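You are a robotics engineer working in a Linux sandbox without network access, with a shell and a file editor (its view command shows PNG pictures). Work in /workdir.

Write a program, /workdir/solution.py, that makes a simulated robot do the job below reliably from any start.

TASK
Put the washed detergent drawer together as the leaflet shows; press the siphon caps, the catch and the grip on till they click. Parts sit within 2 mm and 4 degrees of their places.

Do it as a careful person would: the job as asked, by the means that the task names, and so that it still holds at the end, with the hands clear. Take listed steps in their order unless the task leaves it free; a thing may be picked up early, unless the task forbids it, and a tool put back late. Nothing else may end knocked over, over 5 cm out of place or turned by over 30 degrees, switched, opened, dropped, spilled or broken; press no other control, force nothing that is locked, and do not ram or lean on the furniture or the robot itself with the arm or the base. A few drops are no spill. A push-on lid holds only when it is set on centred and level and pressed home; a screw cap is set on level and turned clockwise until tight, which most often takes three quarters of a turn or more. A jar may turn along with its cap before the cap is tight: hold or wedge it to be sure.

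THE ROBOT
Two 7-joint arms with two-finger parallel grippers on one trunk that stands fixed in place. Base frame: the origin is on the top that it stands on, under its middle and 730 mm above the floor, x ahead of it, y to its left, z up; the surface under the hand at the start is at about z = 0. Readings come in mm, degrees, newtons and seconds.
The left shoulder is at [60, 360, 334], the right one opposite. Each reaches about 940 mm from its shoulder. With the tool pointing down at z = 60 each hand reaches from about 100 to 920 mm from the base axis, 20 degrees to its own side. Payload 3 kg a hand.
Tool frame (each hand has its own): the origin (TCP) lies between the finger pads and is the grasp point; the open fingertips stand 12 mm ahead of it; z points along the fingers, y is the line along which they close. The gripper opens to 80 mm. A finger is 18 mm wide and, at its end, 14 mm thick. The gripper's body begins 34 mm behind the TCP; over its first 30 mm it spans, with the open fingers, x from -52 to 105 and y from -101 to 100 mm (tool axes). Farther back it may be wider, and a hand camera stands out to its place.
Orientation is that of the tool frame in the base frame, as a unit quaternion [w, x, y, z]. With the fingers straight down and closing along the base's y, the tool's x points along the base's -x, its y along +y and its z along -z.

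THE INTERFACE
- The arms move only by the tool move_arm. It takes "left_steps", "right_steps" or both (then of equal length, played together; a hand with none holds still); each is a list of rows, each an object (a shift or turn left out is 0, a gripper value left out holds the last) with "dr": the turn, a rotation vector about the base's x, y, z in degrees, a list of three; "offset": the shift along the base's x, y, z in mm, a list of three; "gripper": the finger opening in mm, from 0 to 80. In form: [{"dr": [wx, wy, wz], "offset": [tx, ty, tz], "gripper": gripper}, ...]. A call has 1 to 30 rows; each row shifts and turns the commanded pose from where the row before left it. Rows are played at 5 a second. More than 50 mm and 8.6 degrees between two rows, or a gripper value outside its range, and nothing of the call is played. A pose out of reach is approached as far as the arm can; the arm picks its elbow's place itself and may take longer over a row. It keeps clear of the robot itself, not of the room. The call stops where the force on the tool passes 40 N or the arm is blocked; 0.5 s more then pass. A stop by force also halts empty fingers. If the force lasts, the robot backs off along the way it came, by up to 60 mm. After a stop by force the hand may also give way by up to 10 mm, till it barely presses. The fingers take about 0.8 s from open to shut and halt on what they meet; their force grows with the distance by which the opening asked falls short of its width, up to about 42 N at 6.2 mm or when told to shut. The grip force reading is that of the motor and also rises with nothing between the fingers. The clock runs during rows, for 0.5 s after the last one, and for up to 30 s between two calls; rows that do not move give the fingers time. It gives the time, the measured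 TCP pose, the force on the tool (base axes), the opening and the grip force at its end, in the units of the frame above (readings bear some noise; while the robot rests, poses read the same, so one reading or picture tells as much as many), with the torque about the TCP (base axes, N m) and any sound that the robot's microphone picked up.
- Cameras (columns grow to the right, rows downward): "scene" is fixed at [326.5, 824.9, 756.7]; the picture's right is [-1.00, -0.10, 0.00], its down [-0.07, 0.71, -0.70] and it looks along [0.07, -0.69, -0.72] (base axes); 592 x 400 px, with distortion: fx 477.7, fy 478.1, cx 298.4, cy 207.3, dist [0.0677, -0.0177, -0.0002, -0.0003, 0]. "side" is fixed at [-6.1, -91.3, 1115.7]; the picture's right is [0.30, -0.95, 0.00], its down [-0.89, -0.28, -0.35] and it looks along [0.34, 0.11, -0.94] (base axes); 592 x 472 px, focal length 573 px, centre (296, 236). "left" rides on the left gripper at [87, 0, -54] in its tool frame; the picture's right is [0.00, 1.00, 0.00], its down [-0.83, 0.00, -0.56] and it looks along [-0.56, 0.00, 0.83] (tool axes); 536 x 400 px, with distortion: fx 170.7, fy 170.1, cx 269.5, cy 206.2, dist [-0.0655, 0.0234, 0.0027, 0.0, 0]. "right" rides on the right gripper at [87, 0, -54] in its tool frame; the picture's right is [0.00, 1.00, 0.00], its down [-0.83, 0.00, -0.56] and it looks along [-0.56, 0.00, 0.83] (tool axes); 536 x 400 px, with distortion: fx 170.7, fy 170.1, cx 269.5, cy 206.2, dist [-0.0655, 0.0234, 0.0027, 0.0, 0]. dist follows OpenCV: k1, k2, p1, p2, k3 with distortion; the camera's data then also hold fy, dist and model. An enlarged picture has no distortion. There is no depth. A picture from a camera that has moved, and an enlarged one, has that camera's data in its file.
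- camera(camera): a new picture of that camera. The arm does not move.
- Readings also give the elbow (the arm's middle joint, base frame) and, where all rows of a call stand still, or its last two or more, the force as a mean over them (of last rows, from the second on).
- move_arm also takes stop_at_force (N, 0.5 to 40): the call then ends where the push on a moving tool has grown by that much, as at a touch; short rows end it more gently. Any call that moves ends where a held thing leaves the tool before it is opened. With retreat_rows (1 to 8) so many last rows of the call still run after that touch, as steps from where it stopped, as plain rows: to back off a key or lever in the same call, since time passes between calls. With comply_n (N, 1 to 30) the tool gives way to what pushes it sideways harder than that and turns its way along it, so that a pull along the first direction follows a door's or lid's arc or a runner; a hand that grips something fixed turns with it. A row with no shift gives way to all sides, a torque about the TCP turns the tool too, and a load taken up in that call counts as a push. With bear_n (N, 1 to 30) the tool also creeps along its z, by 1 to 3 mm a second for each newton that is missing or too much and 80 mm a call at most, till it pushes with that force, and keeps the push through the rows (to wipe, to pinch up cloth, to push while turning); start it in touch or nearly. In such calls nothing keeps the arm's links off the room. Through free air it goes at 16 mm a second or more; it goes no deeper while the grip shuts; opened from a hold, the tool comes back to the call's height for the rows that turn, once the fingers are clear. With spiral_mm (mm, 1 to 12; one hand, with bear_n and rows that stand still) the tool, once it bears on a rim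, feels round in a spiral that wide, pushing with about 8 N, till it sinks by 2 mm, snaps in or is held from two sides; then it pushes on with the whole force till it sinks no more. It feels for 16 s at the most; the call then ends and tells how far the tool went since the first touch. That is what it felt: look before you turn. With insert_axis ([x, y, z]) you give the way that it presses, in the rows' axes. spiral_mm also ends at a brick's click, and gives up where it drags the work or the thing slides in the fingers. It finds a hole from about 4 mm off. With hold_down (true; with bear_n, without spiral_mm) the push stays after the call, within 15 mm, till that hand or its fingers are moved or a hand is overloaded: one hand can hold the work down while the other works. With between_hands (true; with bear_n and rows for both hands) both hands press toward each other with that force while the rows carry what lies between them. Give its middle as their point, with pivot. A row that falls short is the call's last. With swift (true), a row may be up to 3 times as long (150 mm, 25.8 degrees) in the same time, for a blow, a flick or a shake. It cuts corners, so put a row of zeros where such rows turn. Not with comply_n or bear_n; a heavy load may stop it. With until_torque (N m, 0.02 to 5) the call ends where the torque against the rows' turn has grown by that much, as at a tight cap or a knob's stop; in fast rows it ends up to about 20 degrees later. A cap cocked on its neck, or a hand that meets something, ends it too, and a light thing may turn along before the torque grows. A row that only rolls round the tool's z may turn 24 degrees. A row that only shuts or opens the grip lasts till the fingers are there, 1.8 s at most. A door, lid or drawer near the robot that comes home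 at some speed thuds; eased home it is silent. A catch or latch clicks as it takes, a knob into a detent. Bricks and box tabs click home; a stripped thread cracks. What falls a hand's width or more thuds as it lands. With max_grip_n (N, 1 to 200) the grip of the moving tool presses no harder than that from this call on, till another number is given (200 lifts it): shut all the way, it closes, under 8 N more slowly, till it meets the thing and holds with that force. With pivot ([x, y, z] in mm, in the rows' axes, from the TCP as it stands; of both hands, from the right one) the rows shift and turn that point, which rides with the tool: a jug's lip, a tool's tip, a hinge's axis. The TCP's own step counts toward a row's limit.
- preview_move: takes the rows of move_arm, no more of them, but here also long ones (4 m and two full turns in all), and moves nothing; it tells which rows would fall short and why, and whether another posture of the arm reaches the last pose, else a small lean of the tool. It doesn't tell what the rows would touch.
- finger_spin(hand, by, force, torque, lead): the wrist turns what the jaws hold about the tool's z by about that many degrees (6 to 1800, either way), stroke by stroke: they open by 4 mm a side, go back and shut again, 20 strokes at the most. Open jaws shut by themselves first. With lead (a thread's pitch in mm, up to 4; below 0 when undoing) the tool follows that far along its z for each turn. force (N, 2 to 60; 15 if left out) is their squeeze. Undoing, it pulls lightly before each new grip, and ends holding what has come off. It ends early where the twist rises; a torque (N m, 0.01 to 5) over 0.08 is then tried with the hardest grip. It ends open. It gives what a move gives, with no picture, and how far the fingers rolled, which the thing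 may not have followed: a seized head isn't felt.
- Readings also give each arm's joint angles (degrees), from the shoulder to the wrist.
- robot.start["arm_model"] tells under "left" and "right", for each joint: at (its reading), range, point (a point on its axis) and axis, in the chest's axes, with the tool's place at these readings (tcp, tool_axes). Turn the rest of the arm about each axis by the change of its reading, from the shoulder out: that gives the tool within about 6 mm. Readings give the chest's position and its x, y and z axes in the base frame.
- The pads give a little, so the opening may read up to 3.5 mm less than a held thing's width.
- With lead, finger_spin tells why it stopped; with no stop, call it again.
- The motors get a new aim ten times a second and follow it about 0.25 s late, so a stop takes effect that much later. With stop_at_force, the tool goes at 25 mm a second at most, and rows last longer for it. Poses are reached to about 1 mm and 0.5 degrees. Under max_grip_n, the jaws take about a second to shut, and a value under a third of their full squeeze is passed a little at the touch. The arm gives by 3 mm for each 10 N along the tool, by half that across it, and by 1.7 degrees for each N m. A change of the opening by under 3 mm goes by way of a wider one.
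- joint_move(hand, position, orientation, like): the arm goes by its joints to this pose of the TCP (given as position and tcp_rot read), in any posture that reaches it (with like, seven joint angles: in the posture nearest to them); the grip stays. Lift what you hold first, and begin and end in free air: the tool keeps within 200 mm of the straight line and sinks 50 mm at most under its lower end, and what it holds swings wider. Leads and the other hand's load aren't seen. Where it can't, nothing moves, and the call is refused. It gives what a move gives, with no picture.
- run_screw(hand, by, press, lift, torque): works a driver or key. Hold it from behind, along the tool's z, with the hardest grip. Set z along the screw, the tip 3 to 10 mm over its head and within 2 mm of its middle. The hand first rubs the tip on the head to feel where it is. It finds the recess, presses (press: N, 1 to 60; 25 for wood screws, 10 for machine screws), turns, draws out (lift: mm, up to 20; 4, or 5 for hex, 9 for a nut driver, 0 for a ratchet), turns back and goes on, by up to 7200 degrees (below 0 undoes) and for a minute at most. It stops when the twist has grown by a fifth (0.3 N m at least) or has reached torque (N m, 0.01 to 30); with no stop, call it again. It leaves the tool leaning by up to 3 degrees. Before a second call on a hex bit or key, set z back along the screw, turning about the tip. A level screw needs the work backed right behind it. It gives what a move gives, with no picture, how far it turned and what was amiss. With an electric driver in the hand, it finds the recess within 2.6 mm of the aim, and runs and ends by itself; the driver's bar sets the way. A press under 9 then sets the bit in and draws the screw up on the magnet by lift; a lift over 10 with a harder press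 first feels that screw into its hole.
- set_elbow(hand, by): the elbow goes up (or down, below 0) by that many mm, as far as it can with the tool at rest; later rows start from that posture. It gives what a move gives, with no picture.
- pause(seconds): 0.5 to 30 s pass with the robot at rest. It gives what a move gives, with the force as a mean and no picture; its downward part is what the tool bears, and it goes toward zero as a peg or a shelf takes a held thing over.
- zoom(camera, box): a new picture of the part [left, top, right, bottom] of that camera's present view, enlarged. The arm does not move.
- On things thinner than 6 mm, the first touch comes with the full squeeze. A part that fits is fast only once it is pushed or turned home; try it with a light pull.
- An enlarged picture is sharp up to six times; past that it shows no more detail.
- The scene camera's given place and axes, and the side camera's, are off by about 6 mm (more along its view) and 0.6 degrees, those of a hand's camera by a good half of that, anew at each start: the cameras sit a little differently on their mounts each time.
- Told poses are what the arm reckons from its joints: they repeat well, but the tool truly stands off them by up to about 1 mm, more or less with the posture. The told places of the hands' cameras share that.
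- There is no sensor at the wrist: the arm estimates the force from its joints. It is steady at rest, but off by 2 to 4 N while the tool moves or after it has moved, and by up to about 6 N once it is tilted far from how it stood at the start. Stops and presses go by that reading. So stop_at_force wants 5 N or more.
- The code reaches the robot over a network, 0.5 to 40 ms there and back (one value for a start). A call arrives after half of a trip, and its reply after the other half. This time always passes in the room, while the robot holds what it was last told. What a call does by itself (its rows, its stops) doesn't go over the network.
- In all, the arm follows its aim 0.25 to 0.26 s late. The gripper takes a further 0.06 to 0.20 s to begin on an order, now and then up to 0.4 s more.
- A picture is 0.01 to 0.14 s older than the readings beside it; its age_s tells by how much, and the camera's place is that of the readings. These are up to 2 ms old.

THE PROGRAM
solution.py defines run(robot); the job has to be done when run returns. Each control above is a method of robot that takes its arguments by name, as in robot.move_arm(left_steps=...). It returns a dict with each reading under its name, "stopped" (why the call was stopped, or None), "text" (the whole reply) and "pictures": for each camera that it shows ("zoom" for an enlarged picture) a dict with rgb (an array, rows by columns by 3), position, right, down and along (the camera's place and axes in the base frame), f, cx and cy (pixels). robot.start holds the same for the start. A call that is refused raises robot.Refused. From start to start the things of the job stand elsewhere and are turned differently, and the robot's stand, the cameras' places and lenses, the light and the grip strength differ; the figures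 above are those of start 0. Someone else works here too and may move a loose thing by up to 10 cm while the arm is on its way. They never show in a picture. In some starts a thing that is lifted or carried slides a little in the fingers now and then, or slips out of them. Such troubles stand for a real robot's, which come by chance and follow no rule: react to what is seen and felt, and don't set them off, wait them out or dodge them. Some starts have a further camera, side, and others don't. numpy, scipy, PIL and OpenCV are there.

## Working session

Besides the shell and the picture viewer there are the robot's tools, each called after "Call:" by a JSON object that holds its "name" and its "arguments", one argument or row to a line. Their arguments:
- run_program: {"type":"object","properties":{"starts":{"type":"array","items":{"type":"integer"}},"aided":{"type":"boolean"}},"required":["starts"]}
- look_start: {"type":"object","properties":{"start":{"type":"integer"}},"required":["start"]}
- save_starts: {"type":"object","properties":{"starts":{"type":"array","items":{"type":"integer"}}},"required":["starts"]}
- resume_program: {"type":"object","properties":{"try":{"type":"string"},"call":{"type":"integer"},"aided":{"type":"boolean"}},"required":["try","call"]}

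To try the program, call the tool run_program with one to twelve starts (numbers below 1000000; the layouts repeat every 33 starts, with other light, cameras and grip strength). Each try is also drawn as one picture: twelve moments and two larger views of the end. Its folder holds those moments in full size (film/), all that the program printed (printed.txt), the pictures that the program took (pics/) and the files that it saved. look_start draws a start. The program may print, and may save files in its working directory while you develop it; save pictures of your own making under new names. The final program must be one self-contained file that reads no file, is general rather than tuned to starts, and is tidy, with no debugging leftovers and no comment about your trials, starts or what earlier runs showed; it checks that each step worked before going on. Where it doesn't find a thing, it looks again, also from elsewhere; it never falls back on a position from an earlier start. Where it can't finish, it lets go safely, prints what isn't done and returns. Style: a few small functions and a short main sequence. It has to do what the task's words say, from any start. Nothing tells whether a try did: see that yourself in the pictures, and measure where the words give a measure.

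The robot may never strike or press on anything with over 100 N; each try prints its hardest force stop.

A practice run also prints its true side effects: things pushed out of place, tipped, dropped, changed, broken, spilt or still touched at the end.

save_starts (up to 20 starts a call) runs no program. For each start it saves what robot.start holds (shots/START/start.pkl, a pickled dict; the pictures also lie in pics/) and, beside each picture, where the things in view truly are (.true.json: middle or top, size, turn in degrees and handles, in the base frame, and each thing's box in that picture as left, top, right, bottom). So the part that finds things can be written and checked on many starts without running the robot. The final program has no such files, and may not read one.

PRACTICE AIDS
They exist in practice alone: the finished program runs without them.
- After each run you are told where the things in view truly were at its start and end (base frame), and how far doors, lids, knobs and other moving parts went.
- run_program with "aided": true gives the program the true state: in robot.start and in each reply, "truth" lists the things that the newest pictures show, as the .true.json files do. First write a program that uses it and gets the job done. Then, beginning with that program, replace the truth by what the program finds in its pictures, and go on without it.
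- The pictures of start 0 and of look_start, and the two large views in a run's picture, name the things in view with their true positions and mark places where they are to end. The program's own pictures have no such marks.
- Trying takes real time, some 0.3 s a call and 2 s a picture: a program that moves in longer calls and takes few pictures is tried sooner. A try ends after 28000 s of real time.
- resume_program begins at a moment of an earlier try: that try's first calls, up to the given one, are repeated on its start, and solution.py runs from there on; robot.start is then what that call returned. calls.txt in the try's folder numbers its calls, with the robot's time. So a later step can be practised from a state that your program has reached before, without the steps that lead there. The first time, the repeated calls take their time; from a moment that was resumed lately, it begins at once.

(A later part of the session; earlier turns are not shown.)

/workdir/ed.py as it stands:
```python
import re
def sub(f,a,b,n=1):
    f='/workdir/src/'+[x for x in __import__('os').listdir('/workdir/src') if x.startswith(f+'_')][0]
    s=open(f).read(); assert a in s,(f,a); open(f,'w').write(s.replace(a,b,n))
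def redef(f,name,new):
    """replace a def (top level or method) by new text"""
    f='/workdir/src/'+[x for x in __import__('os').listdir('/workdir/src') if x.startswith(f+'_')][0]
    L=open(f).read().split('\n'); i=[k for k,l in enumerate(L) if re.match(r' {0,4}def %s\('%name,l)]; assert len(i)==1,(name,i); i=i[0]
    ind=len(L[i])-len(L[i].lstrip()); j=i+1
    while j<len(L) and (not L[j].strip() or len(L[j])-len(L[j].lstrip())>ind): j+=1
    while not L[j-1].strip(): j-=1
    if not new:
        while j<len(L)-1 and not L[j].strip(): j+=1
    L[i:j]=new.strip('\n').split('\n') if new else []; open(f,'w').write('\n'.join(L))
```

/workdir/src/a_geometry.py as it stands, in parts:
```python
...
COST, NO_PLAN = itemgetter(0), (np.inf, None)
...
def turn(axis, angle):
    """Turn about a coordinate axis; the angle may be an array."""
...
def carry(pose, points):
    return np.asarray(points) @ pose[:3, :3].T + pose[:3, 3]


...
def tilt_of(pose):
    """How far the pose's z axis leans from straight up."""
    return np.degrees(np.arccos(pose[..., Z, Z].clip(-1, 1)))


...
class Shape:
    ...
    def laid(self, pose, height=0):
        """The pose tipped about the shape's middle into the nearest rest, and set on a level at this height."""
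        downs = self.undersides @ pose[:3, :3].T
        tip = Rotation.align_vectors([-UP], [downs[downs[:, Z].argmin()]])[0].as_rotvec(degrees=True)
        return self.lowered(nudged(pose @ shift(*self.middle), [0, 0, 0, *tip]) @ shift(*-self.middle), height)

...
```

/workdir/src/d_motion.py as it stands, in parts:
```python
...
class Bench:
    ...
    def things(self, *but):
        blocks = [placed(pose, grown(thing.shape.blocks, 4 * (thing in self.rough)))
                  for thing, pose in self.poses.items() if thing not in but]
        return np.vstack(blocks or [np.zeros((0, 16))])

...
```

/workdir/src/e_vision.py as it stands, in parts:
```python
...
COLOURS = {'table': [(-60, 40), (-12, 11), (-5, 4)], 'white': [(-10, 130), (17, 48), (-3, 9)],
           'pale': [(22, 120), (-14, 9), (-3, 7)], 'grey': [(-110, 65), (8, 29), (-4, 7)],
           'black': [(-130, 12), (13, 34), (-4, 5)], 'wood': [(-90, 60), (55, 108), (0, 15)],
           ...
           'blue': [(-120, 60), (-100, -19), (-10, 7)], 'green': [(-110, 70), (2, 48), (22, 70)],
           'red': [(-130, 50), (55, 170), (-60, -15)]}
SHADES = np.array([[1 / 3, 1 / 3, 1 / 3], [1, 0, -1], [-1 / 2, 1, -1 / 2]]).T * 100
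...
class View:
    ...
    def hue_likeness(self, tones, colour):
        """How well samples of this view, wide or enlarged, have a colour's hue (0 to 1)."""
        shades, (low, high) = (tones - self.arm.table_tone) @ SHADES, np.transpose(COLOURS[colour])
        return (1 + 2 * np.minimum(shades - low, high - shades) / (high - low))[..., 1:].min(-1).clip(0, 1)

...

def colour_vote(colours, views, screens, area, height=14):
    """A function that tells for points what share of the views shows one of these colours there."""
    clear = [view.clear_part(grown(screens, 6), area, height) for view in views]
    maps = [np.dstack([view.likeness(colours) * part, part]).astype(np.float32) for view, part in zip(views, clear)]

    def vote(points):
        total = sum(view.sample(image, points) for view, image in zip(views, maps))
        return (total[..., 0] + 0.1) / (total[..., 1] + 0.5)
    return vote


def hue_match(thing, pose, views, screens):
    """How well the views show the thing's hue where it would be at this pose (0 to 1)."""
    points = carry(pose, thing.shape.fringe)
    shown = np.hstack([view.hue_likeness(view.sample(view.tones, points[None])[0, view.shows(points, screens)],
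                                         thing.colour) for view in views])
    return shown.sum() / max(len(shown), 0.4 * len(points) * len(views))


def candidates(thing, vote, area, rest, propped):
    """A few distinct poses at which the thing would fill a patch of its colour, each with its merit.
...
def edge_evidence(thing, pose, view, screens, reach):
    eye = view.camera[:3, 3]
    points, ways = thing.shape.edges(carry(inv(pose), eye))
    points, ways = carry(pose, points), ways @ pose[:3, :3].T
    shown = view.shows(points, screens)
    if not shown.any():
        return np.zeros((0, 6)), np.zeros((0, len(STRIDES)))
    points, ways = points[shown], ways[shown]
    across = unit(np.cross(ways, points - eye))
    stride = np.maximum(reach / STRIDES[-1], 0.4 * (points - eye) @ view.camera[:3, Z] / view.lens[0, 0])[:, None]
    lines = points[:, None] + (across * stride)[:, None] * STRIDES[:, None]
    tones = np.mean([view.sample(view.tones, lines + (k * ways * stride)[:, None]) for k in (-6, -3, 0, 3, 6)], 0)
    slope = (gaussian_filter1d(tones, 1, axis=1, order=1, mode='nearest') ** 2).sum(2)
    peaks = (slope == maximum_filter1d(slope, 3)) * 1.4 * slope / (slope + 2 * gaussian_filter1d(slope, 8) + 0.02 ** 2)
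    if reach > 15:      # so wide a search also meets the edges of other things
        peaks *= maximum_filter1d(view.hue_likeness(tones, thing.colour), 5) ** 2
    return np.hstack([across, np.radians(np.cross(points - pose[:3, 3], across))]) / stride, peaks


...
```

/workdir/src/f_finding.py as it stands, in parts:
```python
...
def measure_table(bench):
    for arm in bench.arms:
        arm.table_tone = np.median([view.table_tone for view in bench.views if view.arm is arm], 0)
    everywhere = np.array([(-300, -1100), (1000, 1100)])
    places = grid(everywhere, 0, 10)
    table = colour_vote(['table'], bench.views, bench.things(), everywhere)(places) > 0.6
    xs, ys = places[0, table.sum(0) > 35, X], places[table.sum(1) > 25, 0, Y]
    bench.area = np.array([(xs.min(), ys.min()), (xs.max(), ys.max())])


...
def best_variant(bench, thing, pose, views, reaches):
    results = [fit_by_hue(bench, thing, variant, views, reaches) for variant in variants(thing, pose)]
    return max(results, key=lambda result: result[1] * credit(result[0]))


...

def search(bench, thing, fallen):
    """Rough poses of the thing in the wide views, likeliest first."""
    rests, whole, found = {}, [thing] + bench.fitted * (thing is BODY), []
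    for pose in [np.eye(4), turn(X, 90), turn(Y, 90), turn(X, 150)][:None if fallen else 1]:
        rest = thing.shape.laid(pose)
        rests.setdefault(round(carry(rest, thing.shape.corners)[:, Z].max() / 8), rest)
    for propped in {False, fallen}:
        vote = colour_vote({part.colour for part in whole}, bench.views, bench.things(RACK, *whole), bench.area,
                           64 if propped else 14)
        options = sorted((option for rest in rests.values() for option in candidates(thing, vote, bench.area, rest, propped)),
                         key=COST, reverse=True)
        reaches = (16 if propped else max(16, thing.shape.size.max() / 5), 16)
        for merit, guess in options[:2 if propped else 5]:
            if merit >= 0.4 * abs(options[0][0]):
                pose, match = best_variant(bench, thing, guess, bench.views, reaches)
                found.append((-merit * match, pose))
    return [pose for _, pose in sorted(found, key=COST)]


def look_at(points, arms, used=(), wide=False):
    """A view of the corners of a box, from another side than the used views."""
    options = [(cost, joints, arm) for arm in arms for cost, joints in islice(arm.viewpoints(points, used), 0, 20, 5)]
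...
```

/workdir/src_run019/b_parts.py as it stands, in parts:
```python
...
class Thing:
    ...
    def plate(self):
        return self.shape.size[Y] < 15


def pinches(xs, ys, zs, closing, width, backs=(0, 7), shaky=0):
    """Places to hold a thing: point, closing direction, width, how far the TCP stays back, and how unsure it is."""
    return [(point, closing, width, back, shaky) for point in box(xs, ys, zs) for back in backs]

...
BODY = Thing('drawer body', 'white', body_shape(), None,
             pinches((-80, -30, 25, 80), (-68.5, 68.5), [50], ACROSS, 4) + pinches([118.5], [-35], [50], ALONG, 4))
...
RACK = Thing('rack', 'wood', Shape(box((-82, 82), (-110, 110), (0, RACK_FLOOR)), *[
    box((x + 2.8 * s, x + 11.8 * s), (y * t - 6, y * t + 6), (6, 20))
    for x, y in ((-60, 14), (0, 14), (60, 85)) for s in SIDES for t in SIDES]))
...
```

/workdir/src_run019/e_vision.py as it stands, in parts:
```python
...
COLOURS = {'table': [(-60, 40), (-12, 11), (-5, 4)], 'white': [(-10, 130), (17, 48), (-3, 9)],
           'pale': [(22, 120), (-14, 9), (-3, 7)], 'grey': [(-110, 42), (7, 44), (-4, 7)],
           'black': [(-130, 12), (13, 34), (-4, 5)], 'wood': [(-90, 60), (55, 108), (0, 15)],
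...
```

View /workdir/pics/m.png

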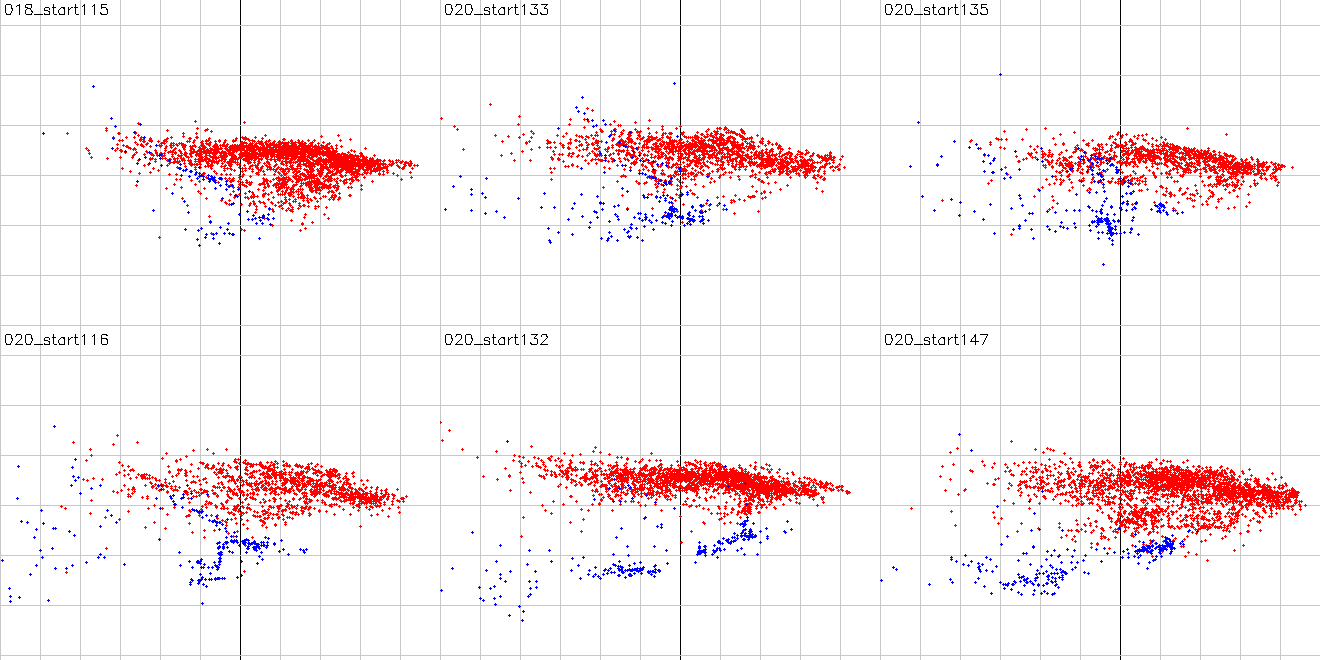

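```bash
cd /workdir && cat o2.txt | tail -5; python3 - <<'E'
from ed import *
sub('e',"'grey': [(-110, 65), (8, 29), (-4, 7)],","'grey': [(-110, 42), (7, 44), (-4, 7)],")
sub('e',"'red': [(-130, 50), (55, 170), (-60, -15)]}","'red': [(-130, 50), (55, 170), (-60, -15)], 'plain grey': [(-90, 65), (8, 29), (-4, 7)]}")
sub('b','''        return self.shape.size[Y] < 15
''','''        return self.shape.size[Y] < 15

    def colour_at(self, pose):
        """Grey takes a tint from what it stands on, but not when it lies flat."""
        return 'plain grey' if self.colour == 'grey' and tilt_of(pose) > 45 else self.colour
''')
sub('e','''                                         thing.colour) for view''','''                                         thing.colour_at(pose)) for view''')
sub('e','view.hue_likeness(tones, thing.colour)','view.hue_likeness(tones, thing.colour_at(pose))')
redef('f','search','''
def search(bench, thing, fallen):
    """Rough poses of the thing in the wide views, likeliest first."""
    rests, whole, found = {}, [thing] + bench.fitted * (thing is BODY), []
    for pose in [np.eye(4), turn(X, 90), turn(Y, 90), turn(X, 150)][:None if fallen else 1]:
        rest = thing.shape.laid(pose)
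        rests.setdefault(round(carry(rest, thing.shape.corners)[:, Z].max() / 8), rest)
    vote = cache(partial(colour_vote, bench.views, bench.things(RACK, *whole), bench.area))
    for propped in {False, fallen}:
        options = []
        for rest in rests.values():
            colours = frozenset(part.colour_at(rest) for part in whole)
            options += candidates(thing, vote(colours, 64 if propped else 14), bench.area, rest, propped)
        options.sort(key=COST, reverse=True)
        reaches = (16 if propped else max(16, thing.shape.size.max() / 5), 16)
        for merit, guess in options[:2 if propped else 5]:
            if merit >= 0.4 * abs(options[0][0]):
                pose, match = best_variant(bench, thing, guess, bench.views, reaches)
                found.append((-merit * match, pose))
    return [pose for _, pose in sorted(found, key=COST)]
''')
sub('e','def colour_vote(colours, views, screens, area, height=14):','def colour_vote(views, screens, area, colours, height=14):')
sub('f',"colour_vote(['table'], bench.views, bench.things(), everywhere)","colour_vote(bench.views, bench.things(), everywhere, ['table'])")
E
pkill -f t_search; (python3 t_search.py late 020_start138 020_start142 020_start146 020_start147 020_start152 020_start161 020_start133 > o2.txt 2>&1 &) ; timeout 570 python3 t_search.py long | tr '\n' ';'; echo; cat o2.txt
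```

```text
020_start133 | loder@84 0 | blcap@245 1 | blcap@272 1 7s
020_start135 | loder@82 1 | shder@176 1 | liate@293 1 | grcap@389 0 | retch@489 6 | frnel@550 2 20s
020_start137 | shder@135 1 | retch@333 1 | retch@365 2 24s
020_start138 | loder@94 7 12s
020_start142 | loder@83 1 | loder@201 1 12s
018_start104 | loder@46 2 16s;018_start108 | loder@44 2 21s;018_start114 | loder@45 5 25s;018_start115 | loder@45 6 22s;018_start121 | loder@46 5 36s;018_start123 | loder@52 2 21s;018_start126 | loder@45 1 27s;018_start127 | loder@43 2 37s;018_start128 | loder@45 2 23s;018_start130 | loder@45 1 18s;018_start131 | loder@45 4 22s;018_start99 | loder@43 4 27s;020_start116 | loder@44 7 21s;020_start132 | loder@44 5 29s;020_start133 | loder@43 4 23s;020_start135 | loder@45 4 20s;020_start137 | loder@44 3 19s;020_start138 | loder@44 2 21s;020_start142 | loder@44 3 28s;020_start146 | loder@43 2 21s;020_start147 | loder@45 7 28s;020_start152 | loder@44 1 25s;020_start156 ;020_start161 | loder@43 1 21s;
020_start138 | loder@94 1 12s
020_start142 | loder@83 1 | loder@201 5 12s
020_start146 | shder@112 1 | liate@200 1 | liate@268 1 | retch@431 1 | frnel@510 2 17s
020_start147 | liate@172 0 | blcap@247 1 | grcap@335 1 | grcap@417 1 | frnel@446 475,106,901,64 | retch@645 2 | frnel@757 540,1107,1082,843 16s
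020_start152 | loder@84 1 | liate@208 1 | grcap@336 1 | fiver@420 1 | retch@504 2 48s
020_start161 | loder@87 1 | shder@176 1 | liate@317 1 | purip@807 2 11s
020_start133 | loder@84 0 | blcap@245 1 | blcap@272 1 8s
```

```bash
cd /workdir && ./build.sh debug && ls && wc -l src/* && cat src/a_geometry.py src/b_parts.py
```

```text
1843 solution.py
__pycache__
body1.pkl
body2.pkl
build.sh
catch.pkl
cols.pkl
ds.py
e1.py
e10.py
e11.py
e12.py
e13.py
e14.py
e15.py
e16.py
e17.py
e18.py
e19.py
e2.py
e20.py
e3.py
e4.py
e5.py
e6.py
e7.py
e8.py
e9.py
ed.py
edit1.py
edit2.py
edit3.py
edit4.py
edit5.py
fake.py
feel.sh
geo.py
ko.py
ko2.py
ko3.py
ko4.py
ko5.py
ko6.py
ko7.py
lg.py
lg.sh
m_body.py
m_body2.py
m_body3.py
m_left.py
m_right.py
m_under.py
meas.py
mont.py
mounts.pkl
o1.txt
o2.txt
p0.txt
p1.txt
pics
poses.pkl
rl.py
routes
runs
shots
solution.py
src
src_old1
src_run010
src_run011
src_run014
src_run018
src_run019
start0
t_aim.py
t_arm.py
t_bias.py
t_col.py
t_fall.py
t_find.py
t_fit.py
t_fit2.py
t_fit3.py
t_fmap.py
t_leaf.py
t_map.py
t_nr.py
t_nr2.py
t_plan.py
t_prof.py
t_res.py
t_res2.py
t_rmap.py
t_route.py
t_s.py
t_search.py
t_start.py
t_why.py
tints.pkl
tr.py
   269 src/a_geometry.py
   104 src/b_parts.py
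    80 src/c_arm.py
   367 src/d_motion.py
   192 src/e_vision.py
   212 src/f_finding.py
   275 src/g_planning.py
   276 src/h_handling.py
   163 src/old_handling.py
    17 src/p1.py
    41 src/p2.py
    18 src/p3.py
    22 src/p4.py
    21 src/p5.py
    23 src/p6.py
    44 src/p7.py
    12 src/p8.py
    58 src/probe_base.py
    49 src/x_collect.py
    68 src/x_debug.py
    19 src/y_chaos.py
  2330 total
"""Puts the detergent drawer together. Lengths are in mm, angles in degrees, poses are 4 x 4 matrices."""
from contextlib import contextmanager, suppress
from dataclasses import dataclass, field, replace
from functools import cache, cached_property, partial
from itertools import chain, islice, product
from operator import itemgetter

import cv2
import numpy as np
from numpy.linalg import inv, norm
from scipy.ndimage import gaussian_filter1d, maximum_filter1d
from scipy.optimize import least_squares
from scipy.sparse.csgraph import dijkstra
from scipy.spatial import ConvexHull
from scipy.spatial.transform import Rotation

X, Y, Z = range(3)
ALONG, ACROSS, UP = np.eye(3)
SIDES = (-1, 1)
COST, NO_PLAN = itemgetter(0), (np.inf, None)


class Failed(Exception):
    """A step did not work."""


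class NoWay(Failed):
    """The arm has no clear way to where it should go."""


class Blocked(Failed):
    """The arm met something where nothing was known to be."""


# ---------------------------------------------------------------- geometry

def turn(axis, angle):
    """Turn about a coordinate axis; the angle may be an array."""
    a = np.radians(angle)
    pose = np.tile(np.eye(4), np.shape(a) + (1, 1))
    i, j = (axis + 1) % 3, (axis + 2) % 3
    pose[..., i, i] = pose[..., j, j] = np.cos(a)
    pose[..., j, i], pose[..., i, j] = np.sin(a), -np.sin(a)
    return pose


def shift(x=0, y=0, z=0):
    pose = np.eye(4)
    pose[:3, 3] = x, y, z
    return pose


def carry(pose, points):
    return np.asarray(points) @ pose[:3, :3].T + pose[:3, 3]


def dot(a, b):
    return (a * b).sum(-1, keepdims=True)


def unit(vectors):
    return vectors / (norm(vectors, axis=-1, keepdims=True) + 1e-12)


def nudged(pose, step):
    """The pose shifted by step[:3] and turned about its own origin by the rotation vector step[3:]."""
    out = shift(*step[:3]) @ pose
    out[:3, :3] = Rotation.from_rotvec(step[3:], degrees=True).as_matrix() @ pose[:3, :3]
    return out


def step_between(a, b):
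    """The step that nudges pose a into pose b."""
    spin = Rotation.from_matrix(b[..., :3, :3] @ a[..., :3, :3].swapaxes(-1, -2)).as_rotvec(degrees=True)
    return np.concatenate([b[..., :3, 3] - a[..., :3, 3], spin], -1)


def tilt_of(pose):
    """How far the pose's z axis leans from straight up."""
    return np.degrees(np.arccos(pose[..., Z, Z].clip(-1, 1)))


def block(xs, ys, zs, margin=0):
    """A box with a rounded margin, for clearance checks: middle, half sizes, margin and axes."""
    spans = np.array([xs, ys, zs], float)
    return [*spans.mean(1), *np.ptp(spans, axis=1) / 2, margin, *np.eye(3).flat]


def ball(x, y, z, radius):
    return block((x, x), (y, y), (z, z), radius)


def grown(blocks, by):
    return blocks + by * np.isin(range(16), (3, 4, 5))


def placed(pose, blocks):
    """Blocks at one pose or at many."""
    blocks, spin = np.asarray(blocks, float), pose[..., :3, :3].swapaxes(-1, -2)
    out = np.empty(pose.shape[:-2] + blocks.shape)
    out[..., :3] = blocks[:, :3] @ spin + pose[..., None, :3, 3]
    out[..., 3:7] = blocks[:, 3:7]
    out[..., 7:] = (blocks[:, 7:].reshape(-1, 3) @ spin).reshape(out[..., 7:].shape)
    return out


def axes_of(blocks):
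    return blocks[..., 7:].reshape(blocks.shape[:-1] + (3, 3))


def gap(movers, others, enough=30):
    """For each set of placed blocks in movers, its distance from the others (separating axes), up to enough."""
    def extent(blocks, margin):
        half = (abs(axes_of(blocks)) * blocks[..., 3:6, None]).sum(-2) + blocks[..., 6:7] + margin
        return blocks[..., :3] - half, blocks[..., :3] + half

    def outward(blocks, points):
        local = np.einsum('nij,nj->ni', axes_of(blocks), points - blocks[:, :3])
        return (local - local.clip(-blocks[:, 3:6], blocks[:, 3:6]))[:, None] @ axes_of(blocks)

    others = others if others.ndim == 3 else others[None]
    (low, high), (their_low, their_high) = extent(movers, enough), extent(others, 0)
    i, j = np.nonzero(((low.min(0)[:, None] < their_high.max(0)) & (high.max(0)[:, None] > their_low.min(0))).all(-1))
    n, pair = np.nonzero(((low[:, i] < their_high[:, j]) & (high[:, i] > their_low[:, j])).all(-1))
    a, b = movers[n, i[pair]], others[n % len(others), j[pair]]
    crossed = np.cross(axes_of(a)[:, :, None], axes_of(b)[:, None]).reshape(-1, 9, 3)
    ways = np.concatenate([axes_of(a), axes_of(b), crossed, outward(a, b[:, :3]), outward(b, a[:, :3])], 1) + 1e-9
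    ways /= norm(ways, axis=2, keepdims=True)
    apart = abs(ways @ (a - b)[:, :3, None])
    for c in (a, b):
        apart -= abs(ways @ axes_of(c).swapaxes(1, 2)) @ c[:, 3:6, None] + c[:, 6, None, None]
    out = np.full(len(movers), float(enough))
    np.minimum.at(out, n, apart[..., 0].max(1, initial=-np.inf))
    return out


def sunk(points, blocks):
    """Which points lie inside the placed blocks."""
    local = np.einsum('bij,pbj->pbi', axes_of(blocks), points[:, None] - blocks[:, :3])
    return (abs(local) < blocks[:, 3:6] - 0.5).all(2).any(1)


def screened(points, eye, blocks):
    """Which points the placed blocks hide from the eye."""
    round_ = blocks[:, 3:6].sum(1) == 0
    balls, boxes, rays = blocks[round_], blocks[~round_], points - eye
    along = (rays @ (balls[:, :3] - eye).T / (rays ** 2).sum(1)[:, None]).clip(0, 1)
    by_ball = norm(eye + along[..., None] * rays[:, None] - balls[:, :3], axis=2) < balls[:, 6]
    start = np.einsum('bij,bj->bi', axes_of(boxes), eye - boxes[:, :3])
    slope = (rays @ axes_of(boxes).reshape(-1, 3).T).reshape(len(rays), len(boxes), 3) + 1e-9
    middle, half = -start / slope, boxes[:, 3:6] / abs(slope)
    enter, leave = (middle - half).max(2), (middle + half).min(2)
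    return by_ball.any(1) | ((enter > 0) & (enter < np.minimum(leave, 0.999))).any(1)


def box(xs, ys, zs):
    return np.array(list(product(xs, ys, zs)), float)


def rod(x, y, radius, zs, top_radius=None):
    angles = np.radians(np.arange(7.5, 360, 15))
    return np.array([[x + r * np.cos(a), y + r * np.sin(a), z]
                     for z, r in zip(zs, (radius, top_radius or radius)) for a in angles])


def tapered(top, bottom, height):
    """A block with these half sizes at its top and at its bottom."""
    return np.vstack([box((-x, x), (-y, y), (z,)) for (x, y), z in ((top, height), (bottom, 0))])


def guides(x, ys, zs):
    """The two pointed ribs of a slot."""
    profile = [(-1.8, zs[0]), (1.8, zs[0]), (-1.8, zs[1] - 4), (1.8, zs[1] - 4), (-0.3, zs[1]), (0.3, zs[1])]
    return [np.array([[x + 4.2 * side + u, y, z] for y in ys for u, z in profile]) for side in SIDES]


def edge_marks(solid, spacing):
    """Points along a convex solid's edges, each with the edge's direction and the normals of its two faces."""
    hull, marks = ConvexHull(solid), []
    for i, k in np.argwhere(hull.neighbors > np.arange(len(hull.neighbors))[:, None]):
        faces = hull.equations[[i, hull.neighbors[i, k]], :3]
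        if faces[0] @ faces[1] < 0.9999:
            a, b = solid[np.delete(hull.simplices[i], k)]
            count = max(1, int(norm(b - a) / spacing))
            marks += [[a + (b - a) * (t + 0.5) / count, unit(b - a), *faces] for t in range(count)]
    return marks


class Shape:
    """A union of convex solids, each given by its corners, with their edges rounded by a radius.
    Lines are flat solids whose edges only show."""

    def __init__(self, *solids, radius=0, blocks=None, lines=()):
        self.solids, self.radius, self.corners = solids, radius, np.vstack(solids)
        self.bounds = box(*zip(self.corners.min(0), self.corners.max(0)))
        self.middle, self.size = self.bounds.mean(0), np.ptp(self.bounds, axis=0)
        self.volumes = np.array([ConvexHull(solid).volume for solid in solids])
        self.centre = np.average([solid.mean(0) for solid in solids], 0, self.volumes)
        self.blocks = np.array(blocks or [block(*zip(s.min(0), s.max(0))) for s in solids])
        self.planes = [np.unique(ConvexHull(solid).equations.round(6), axis=0) for solid in solids]
        spacing = np.clip(self.size.max() / 60, 1, 3)
        marks = np.vstack([edge_marks(solid, spacing) for solid in solids])
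        self.fringe = marks[:, 0] - 2.5 * unit(marks[:, 2] + marks[:, 3])      # points just inside the edges
        self.marks = np.vstack([marks, *[edge_marks(solid, spacing) for solid in lines]])

    @cached_property
    def undersides(self):
        """The directions that face down when the shape stands, and wherever it may come to rest after a fall."""
        faces = np.unique(ConvexHull(self.corners).equations.round(6), axis=0)[:, :3]
        others = unit(np.random.default_rng(0).normal(size=(4000, 3)))
        on_face, on_other = (((self.corners - self.centre) @ ways.T).max(0) for ways in (faces, others))
        return np.vstack([-UP, faces[on_face < np.where(faces @ others.T > 0.9, on_other, np.inf).min(1)]])

    def laid(self, pose, height=0):
        """The pose tipped about the shape's middle into the nearest rest, and set on a level at this height."""
        downs = self.undersides @ pose[:3, :3].T
        tip = Rotation.align_vectors([-UP], [downs[downs[:, Z].argmin()]])[0].as_rotvec(degrees=True)
        return self.lowered(nudged(pose @ shift(*self.middle), [0, 0, 0, *tip]) @ shift(*-self.middle), height)

    def lowered(self, pose, height=0):
        return shift(z=height - carry(pose, self.corners)[:, Z].min()) @ pose

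    def raised(self, pose, height):
        """The pose, lifted if need be so that nothing of the shape lies under this height."""
        return max(pose, self.lowered(pose, height), key=itemgetter((Z, 3)))

    @cached_property
    def lookalikes(self):
        """The distinct quarter turns about the centre that leave the overall size about the same."""
        found = {}
        for angles in product((0, 90, 180, 270), repeat=3):
            pose = turn(X, angles[X]) @ turn(Y, angles[Y]) @ turn(Z, angles[Z]) @ shift(*-self.centre)
            if np.allclose(abs(pose[:3, :3]) @ self.size, self.size, 0.4):
                found.setdefault(self.imprint(pose), shift(*self.centre) @ pose)
        return list(found.values())

    def imprint(self, pose):
        """A key that is the same for poses which look the same."""
        return frozenset(map(tuple, (carry(pose, self.corners) + 0.001).round(1)))

    @cached_property
    def probes(self):
        """Points inside the shape, and points just around it."""
        random, count = np.random.default_rng(0), 80
        solids = [self.solids[i] for i in random.choice(len(self.solids), count, p=self.volumes / self.volumes.sum())]
        inside = np.array([random.dirichlet([2 / len(solid)] * len(solid)) @ solid for solid in solids])
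        around = np.column_stack([random.choice(SIDES, (count, 2)), random.uniform(-1, 1, count)])
        return inside, self.middle + random.permuted(around, axis=1) * (self.size / 2 + 6)

    def covers(self, points, eye, beyond=False):
        """Which points the shape hides from the eye; with beyond, also those that it lies behind."""
        out = np.zeros(len(points), bool)
        for planes in self.planes:
            slope = (points - eye) @ planes[:, :3].T + 1e-9
            t = -(planes[:, :3] @ eye + planes[:, 3] + 0.02) / slope
            out |= np.where(slope < 0, t, 0).max(1) < np.where(slope > 0, t, 9).min(1).clip(None, 9 if beyond else 1)
        return out

    def edges(self, eye):
        """Points on the edges that show from the eye, and the edges' directions there."""
        points, ways, first, second = self.marks.swapaxes(0, 1)
        a, b, bend = dot(eye - points, first) > 0, dot(eye - points, second) > 0, dot(first, second)
        shown = ((a != b) | (a & (bend < 0.9)))[:, 0]
        shown[shown] = ~self.covers(points[shown], eye)
        across, between = np.cross(ways, points - eye), first + second
        outward = unit(np.where(a != b, across * dot(across, between), between))
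        return (points + self.radius * (outward - between / (1 + bend)))[shown], ways[shown]


# ---------------------------------------------------------------- the things of the job

@dataclass(eq=False)
class Thing:
    """Each shape stands on z = 0 and is turned as it sits in the drawer, whose x runs from front to rear."""
    name: str
    colour: str
    shape: Shape
    seat: np.ndarray = None                           # its place in the drawer body
    pinches: list = field(default_factory=list)     # where it can be held
    alike: tuple = (0,)                             # turns about z that leave it the same
    clicks: bool = False

    @property
    def plate(self):
        return self.shape.size[Y] < 15

    def colour_at(self, pose):
        """Grey takes a tint from what it stands on, but not when it lies flat."""
        return 'plain grey' if self.colour == 'grey' and tilt_of(pose) > 45 else self.colour


def pinches(xs, ys, zs, closing, width, backs=(0, 7), shaky=0):
    """Places to hold a thing: point, closing direction, width, how far the TCP stays back, and how unsure it is."""
    return [(point, closing, width, back, shaky) for point in box(xs, ys, zs) for back in backs]


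def body_shape():
    solids = [box((-117, 117), (-67, 67), (0, 4)), box((-123.3, -121), (-77.9, 77.9), (0, 55)),
              box((120, 152), (-19.7, 19.7), (0, 29.4)),
              np.vstack([box((132.1, 141.9), (-4.9, 4.9), (29.4, 38.5)), box((133, 141), (-4, 4), (40,))])]
    solids += guides(0, (61.2, 67), (4, 51)) + guides(50, (-67, -61.2), (4, 51))
    for s in SIDES:
        solids += [box((-120, 120), (67.1 * s, 70 * s), (0, 55)), box((117.1 * s, 120 * s), (-67, 67), (0, 55)),
                   box((-113.5, 113.5), (70 * s, 73.3 * s), (26, 31.7)), box((98 * s, 104 * s), (63, 67), (4, 51)),
                   rod(60 * s, 37, 9.7, (4, 7.2)), rod(60 * s, 37, 5.5, (7.2, 38.2)),
                   rod(60 * s, 37, 5.5, (38.2, 40.2), 3.6)]
        solids += [rib[:, [Y, X, Z]] for rib in guides(3, (111.2 * s, 117 * s), (4, 51))]
    return Shape(*solids)


def panel_shape():
    solids = [np.vstack([box((-11, 1.6), (-83, 83), (0, 71.8)), box((-10, 1.2), (-84, 84), (0, 73))]),
              box((2, 11), (-84, 84), (54.5, 73))]
    for s in SIDES:
        solids += [box((2, 11), (78.6 * s, 84 * s), (0, 54.5)), box((6.5, 11), (72.4 * s, 78.6 * s), (2, 54.5)),
                   rod(-0.8, 35 * s, 3, (73, 80))]
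    return Shape(*solids)


def siphon_cap(colour, x):
    shape = Shape(rod(0, 0, 9.5, (0, 36)), rod(0, 0, 12, (36, 40)), radius=0.4)
    holds = pinches([0], [0], (27, 19), ALONG, 19) + pinches([0], [0], [38], ALONG, 24, [4], 6)
    return Thing(colour + ' siphon cap', colour, shape, shift(x, 37, 7), holds, tuple(range(0, 360, 30)), clicks=True)


BODY = Thing('drawer body', 'white', body_shape(), None,
             pinches((-80, -30, 25, 80), (-68.5, 68.5), [50], ACROSS, 4) + pinches([118.5], [-35], [50], ALONG, 4))
LEAFLET = Thing('leaflet', 'white', Shape(
    carry(turn(X, -30), box((-210, 210), (-1, 1), (0, 305))), box((-210, 210), (3, 192), (0, 2)),
    blocks=[*placed(turn(X, -30), [block((-210, 210), (-1, 45), (0, 305))]), block((-210, 210), (100, 192), (0, 170))]))
RACK_FLOOR = 6
RACK = Thing('rack', 'wood', Shape(box((-82, 82), (-110, 110), (0, RACK_FLOOR)), *[
    box((x + 2.8 * s, x + 11.8 * s), (y * t - 6, y * t + 6), (6, 20))
    for x, y in ((-60, 14), (0, 14), (60, 85)) for s in SIDES for t in SIDES]))
LONG = Thing('long divider', 'grey',
             Shape(tapered((116.6, 2), (115.1, 2), 51), *guides(0, (2, 7), (0, 47)), *guides(50, (-7, -2), (0, 47)),
                   radius=0.2),
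             shift(0, 3, 4), pinches((-100, -75, -48, -22, 25, 75, 100), [0], [42], ACROSS, 4)
             + pinches((-100, -75, -50, -25, 25, 75, 100), [0], [25.5], UP, 51, (6, 9))
             + pinches([0], [5.5], [24], ALONG, 12, (8, 10), 3) + pinches([50], [-5.5], [24], ALONG, 12, (8, 10), 3))
SHORT = Thing('short divider', 'yellow', Shape(tapered((30.6, 2), (29.1, 2), 47), radius=0.4),
              shift(0, 36, 4) @ turn(Z, 90),
              pinches([0], [0], [40], ACROSS, 4) + pinches([0], [0], (6, 15, 24, 40), ALONG, 59.5, [9.6])
              + pinches((0, 20), [0], [23.5], UP, 47, [9.6]), (0, 180))
GATE = Thing('liquid gate', 'teal',
             Shape(tapered((33.6, 2), (32, 2), 44), box((-14, 14), (-2, 2), (44, 62)), radius=0.5),
             shift(50, -33, 4) @ turn(Z, 90),
             pinches([0], [0], [54], ACROSS, 4) + pinches([0], [0], [56], ALONG, 28, (7, 9.6), 2)
             + pinches([0], [0], (9, 20, 31), ALONG, 65.5, [9.6]) + pinches([0], [0], [31], UP, 62, [9.6])
             + pinches([27], [0], [22], UP, 44, [9.6], 1), (0, 180))
COVER = Thing('filling cover', 'pale',
              Shape(tapered((116.6, 30.6), (115.1, 29.1), 4), box((-21.7, 21.7), (-3.7, 3.7), (4, 22)),
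                    lines=[rod(60 * s, 0, 19.1, (4, 4.05)) for s in SIDES],
                    blocks=[block((-21.7, 21.7), (-3.7, 3.7), (4, 22)), block((-43, 43), (-13, 13), (0, 4))]
                    + [block((77 * s, 116.6 * s), (-13, 13), (0, 4)) for s in SIDES]
                    + [block((-116.6, 116.6), (13 * s, 30.6 * s), (0, 4)) for s in SIDES]),
              shift(0, 36, 51), pinches([0], [0], [18], ACROSS, 8) + pinches([95], [0], [2], ACROSS, 61, (0, 7, 9.6), 1)
              + pinches([96.8], [0], [2], ALONG, 40.5, shaky=1), (0, 180))
CATCH = Thing('release catch', 'red',
              Shape(box((-11, 11), (-13, 13), (0, 12)),
                    np.vstack([box((-11, 11), (-13, 13), (12, 16)), box((-11,), (-13, 13), (30,))]), radius=0.4),
              shift(137, 0, 30), pinches([0], [0], [16], ACROSS, 26) + pinches([0], [0], [14], ALONG, 22), clicks=True)
PANEL = Thing('front panel', 'white', panel_shape(),
              shift(-126, 0, 2), pinches([0], (-60, -20, 0, 20, 60), [68], ALONG, 22)
              + pinches([-4], (-60, 60), [36.5], UP, 73))
GRIP = Thing('pull grip', 'black',
             Shape(box((-18.5, 18.5), (-55, 55), (10, 16)), box((-3.5, 18.5), (-55, 55), (0, 10)), radius=2.5),
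             shift(-134.3, 0, 75), pinches([0], (-46, -25, 0, 25, 46), [15.5], ALONG, 37)
             + pinches([0], (-46, 46), [8], UP, 16) + pinches([7.5], (-40, 0, 40), [4], ALONG, 22, [7]), clicks=True)
BLUE_CAP, GREEN_CAP = siphon_cap('blue', -60), siphon_cap('green', 60)
STEPS = [LONG, SHORT, GATE, BLUE_CAP, GREEN_CAP, COVER, CATCH, PANEL, GRIP]
```

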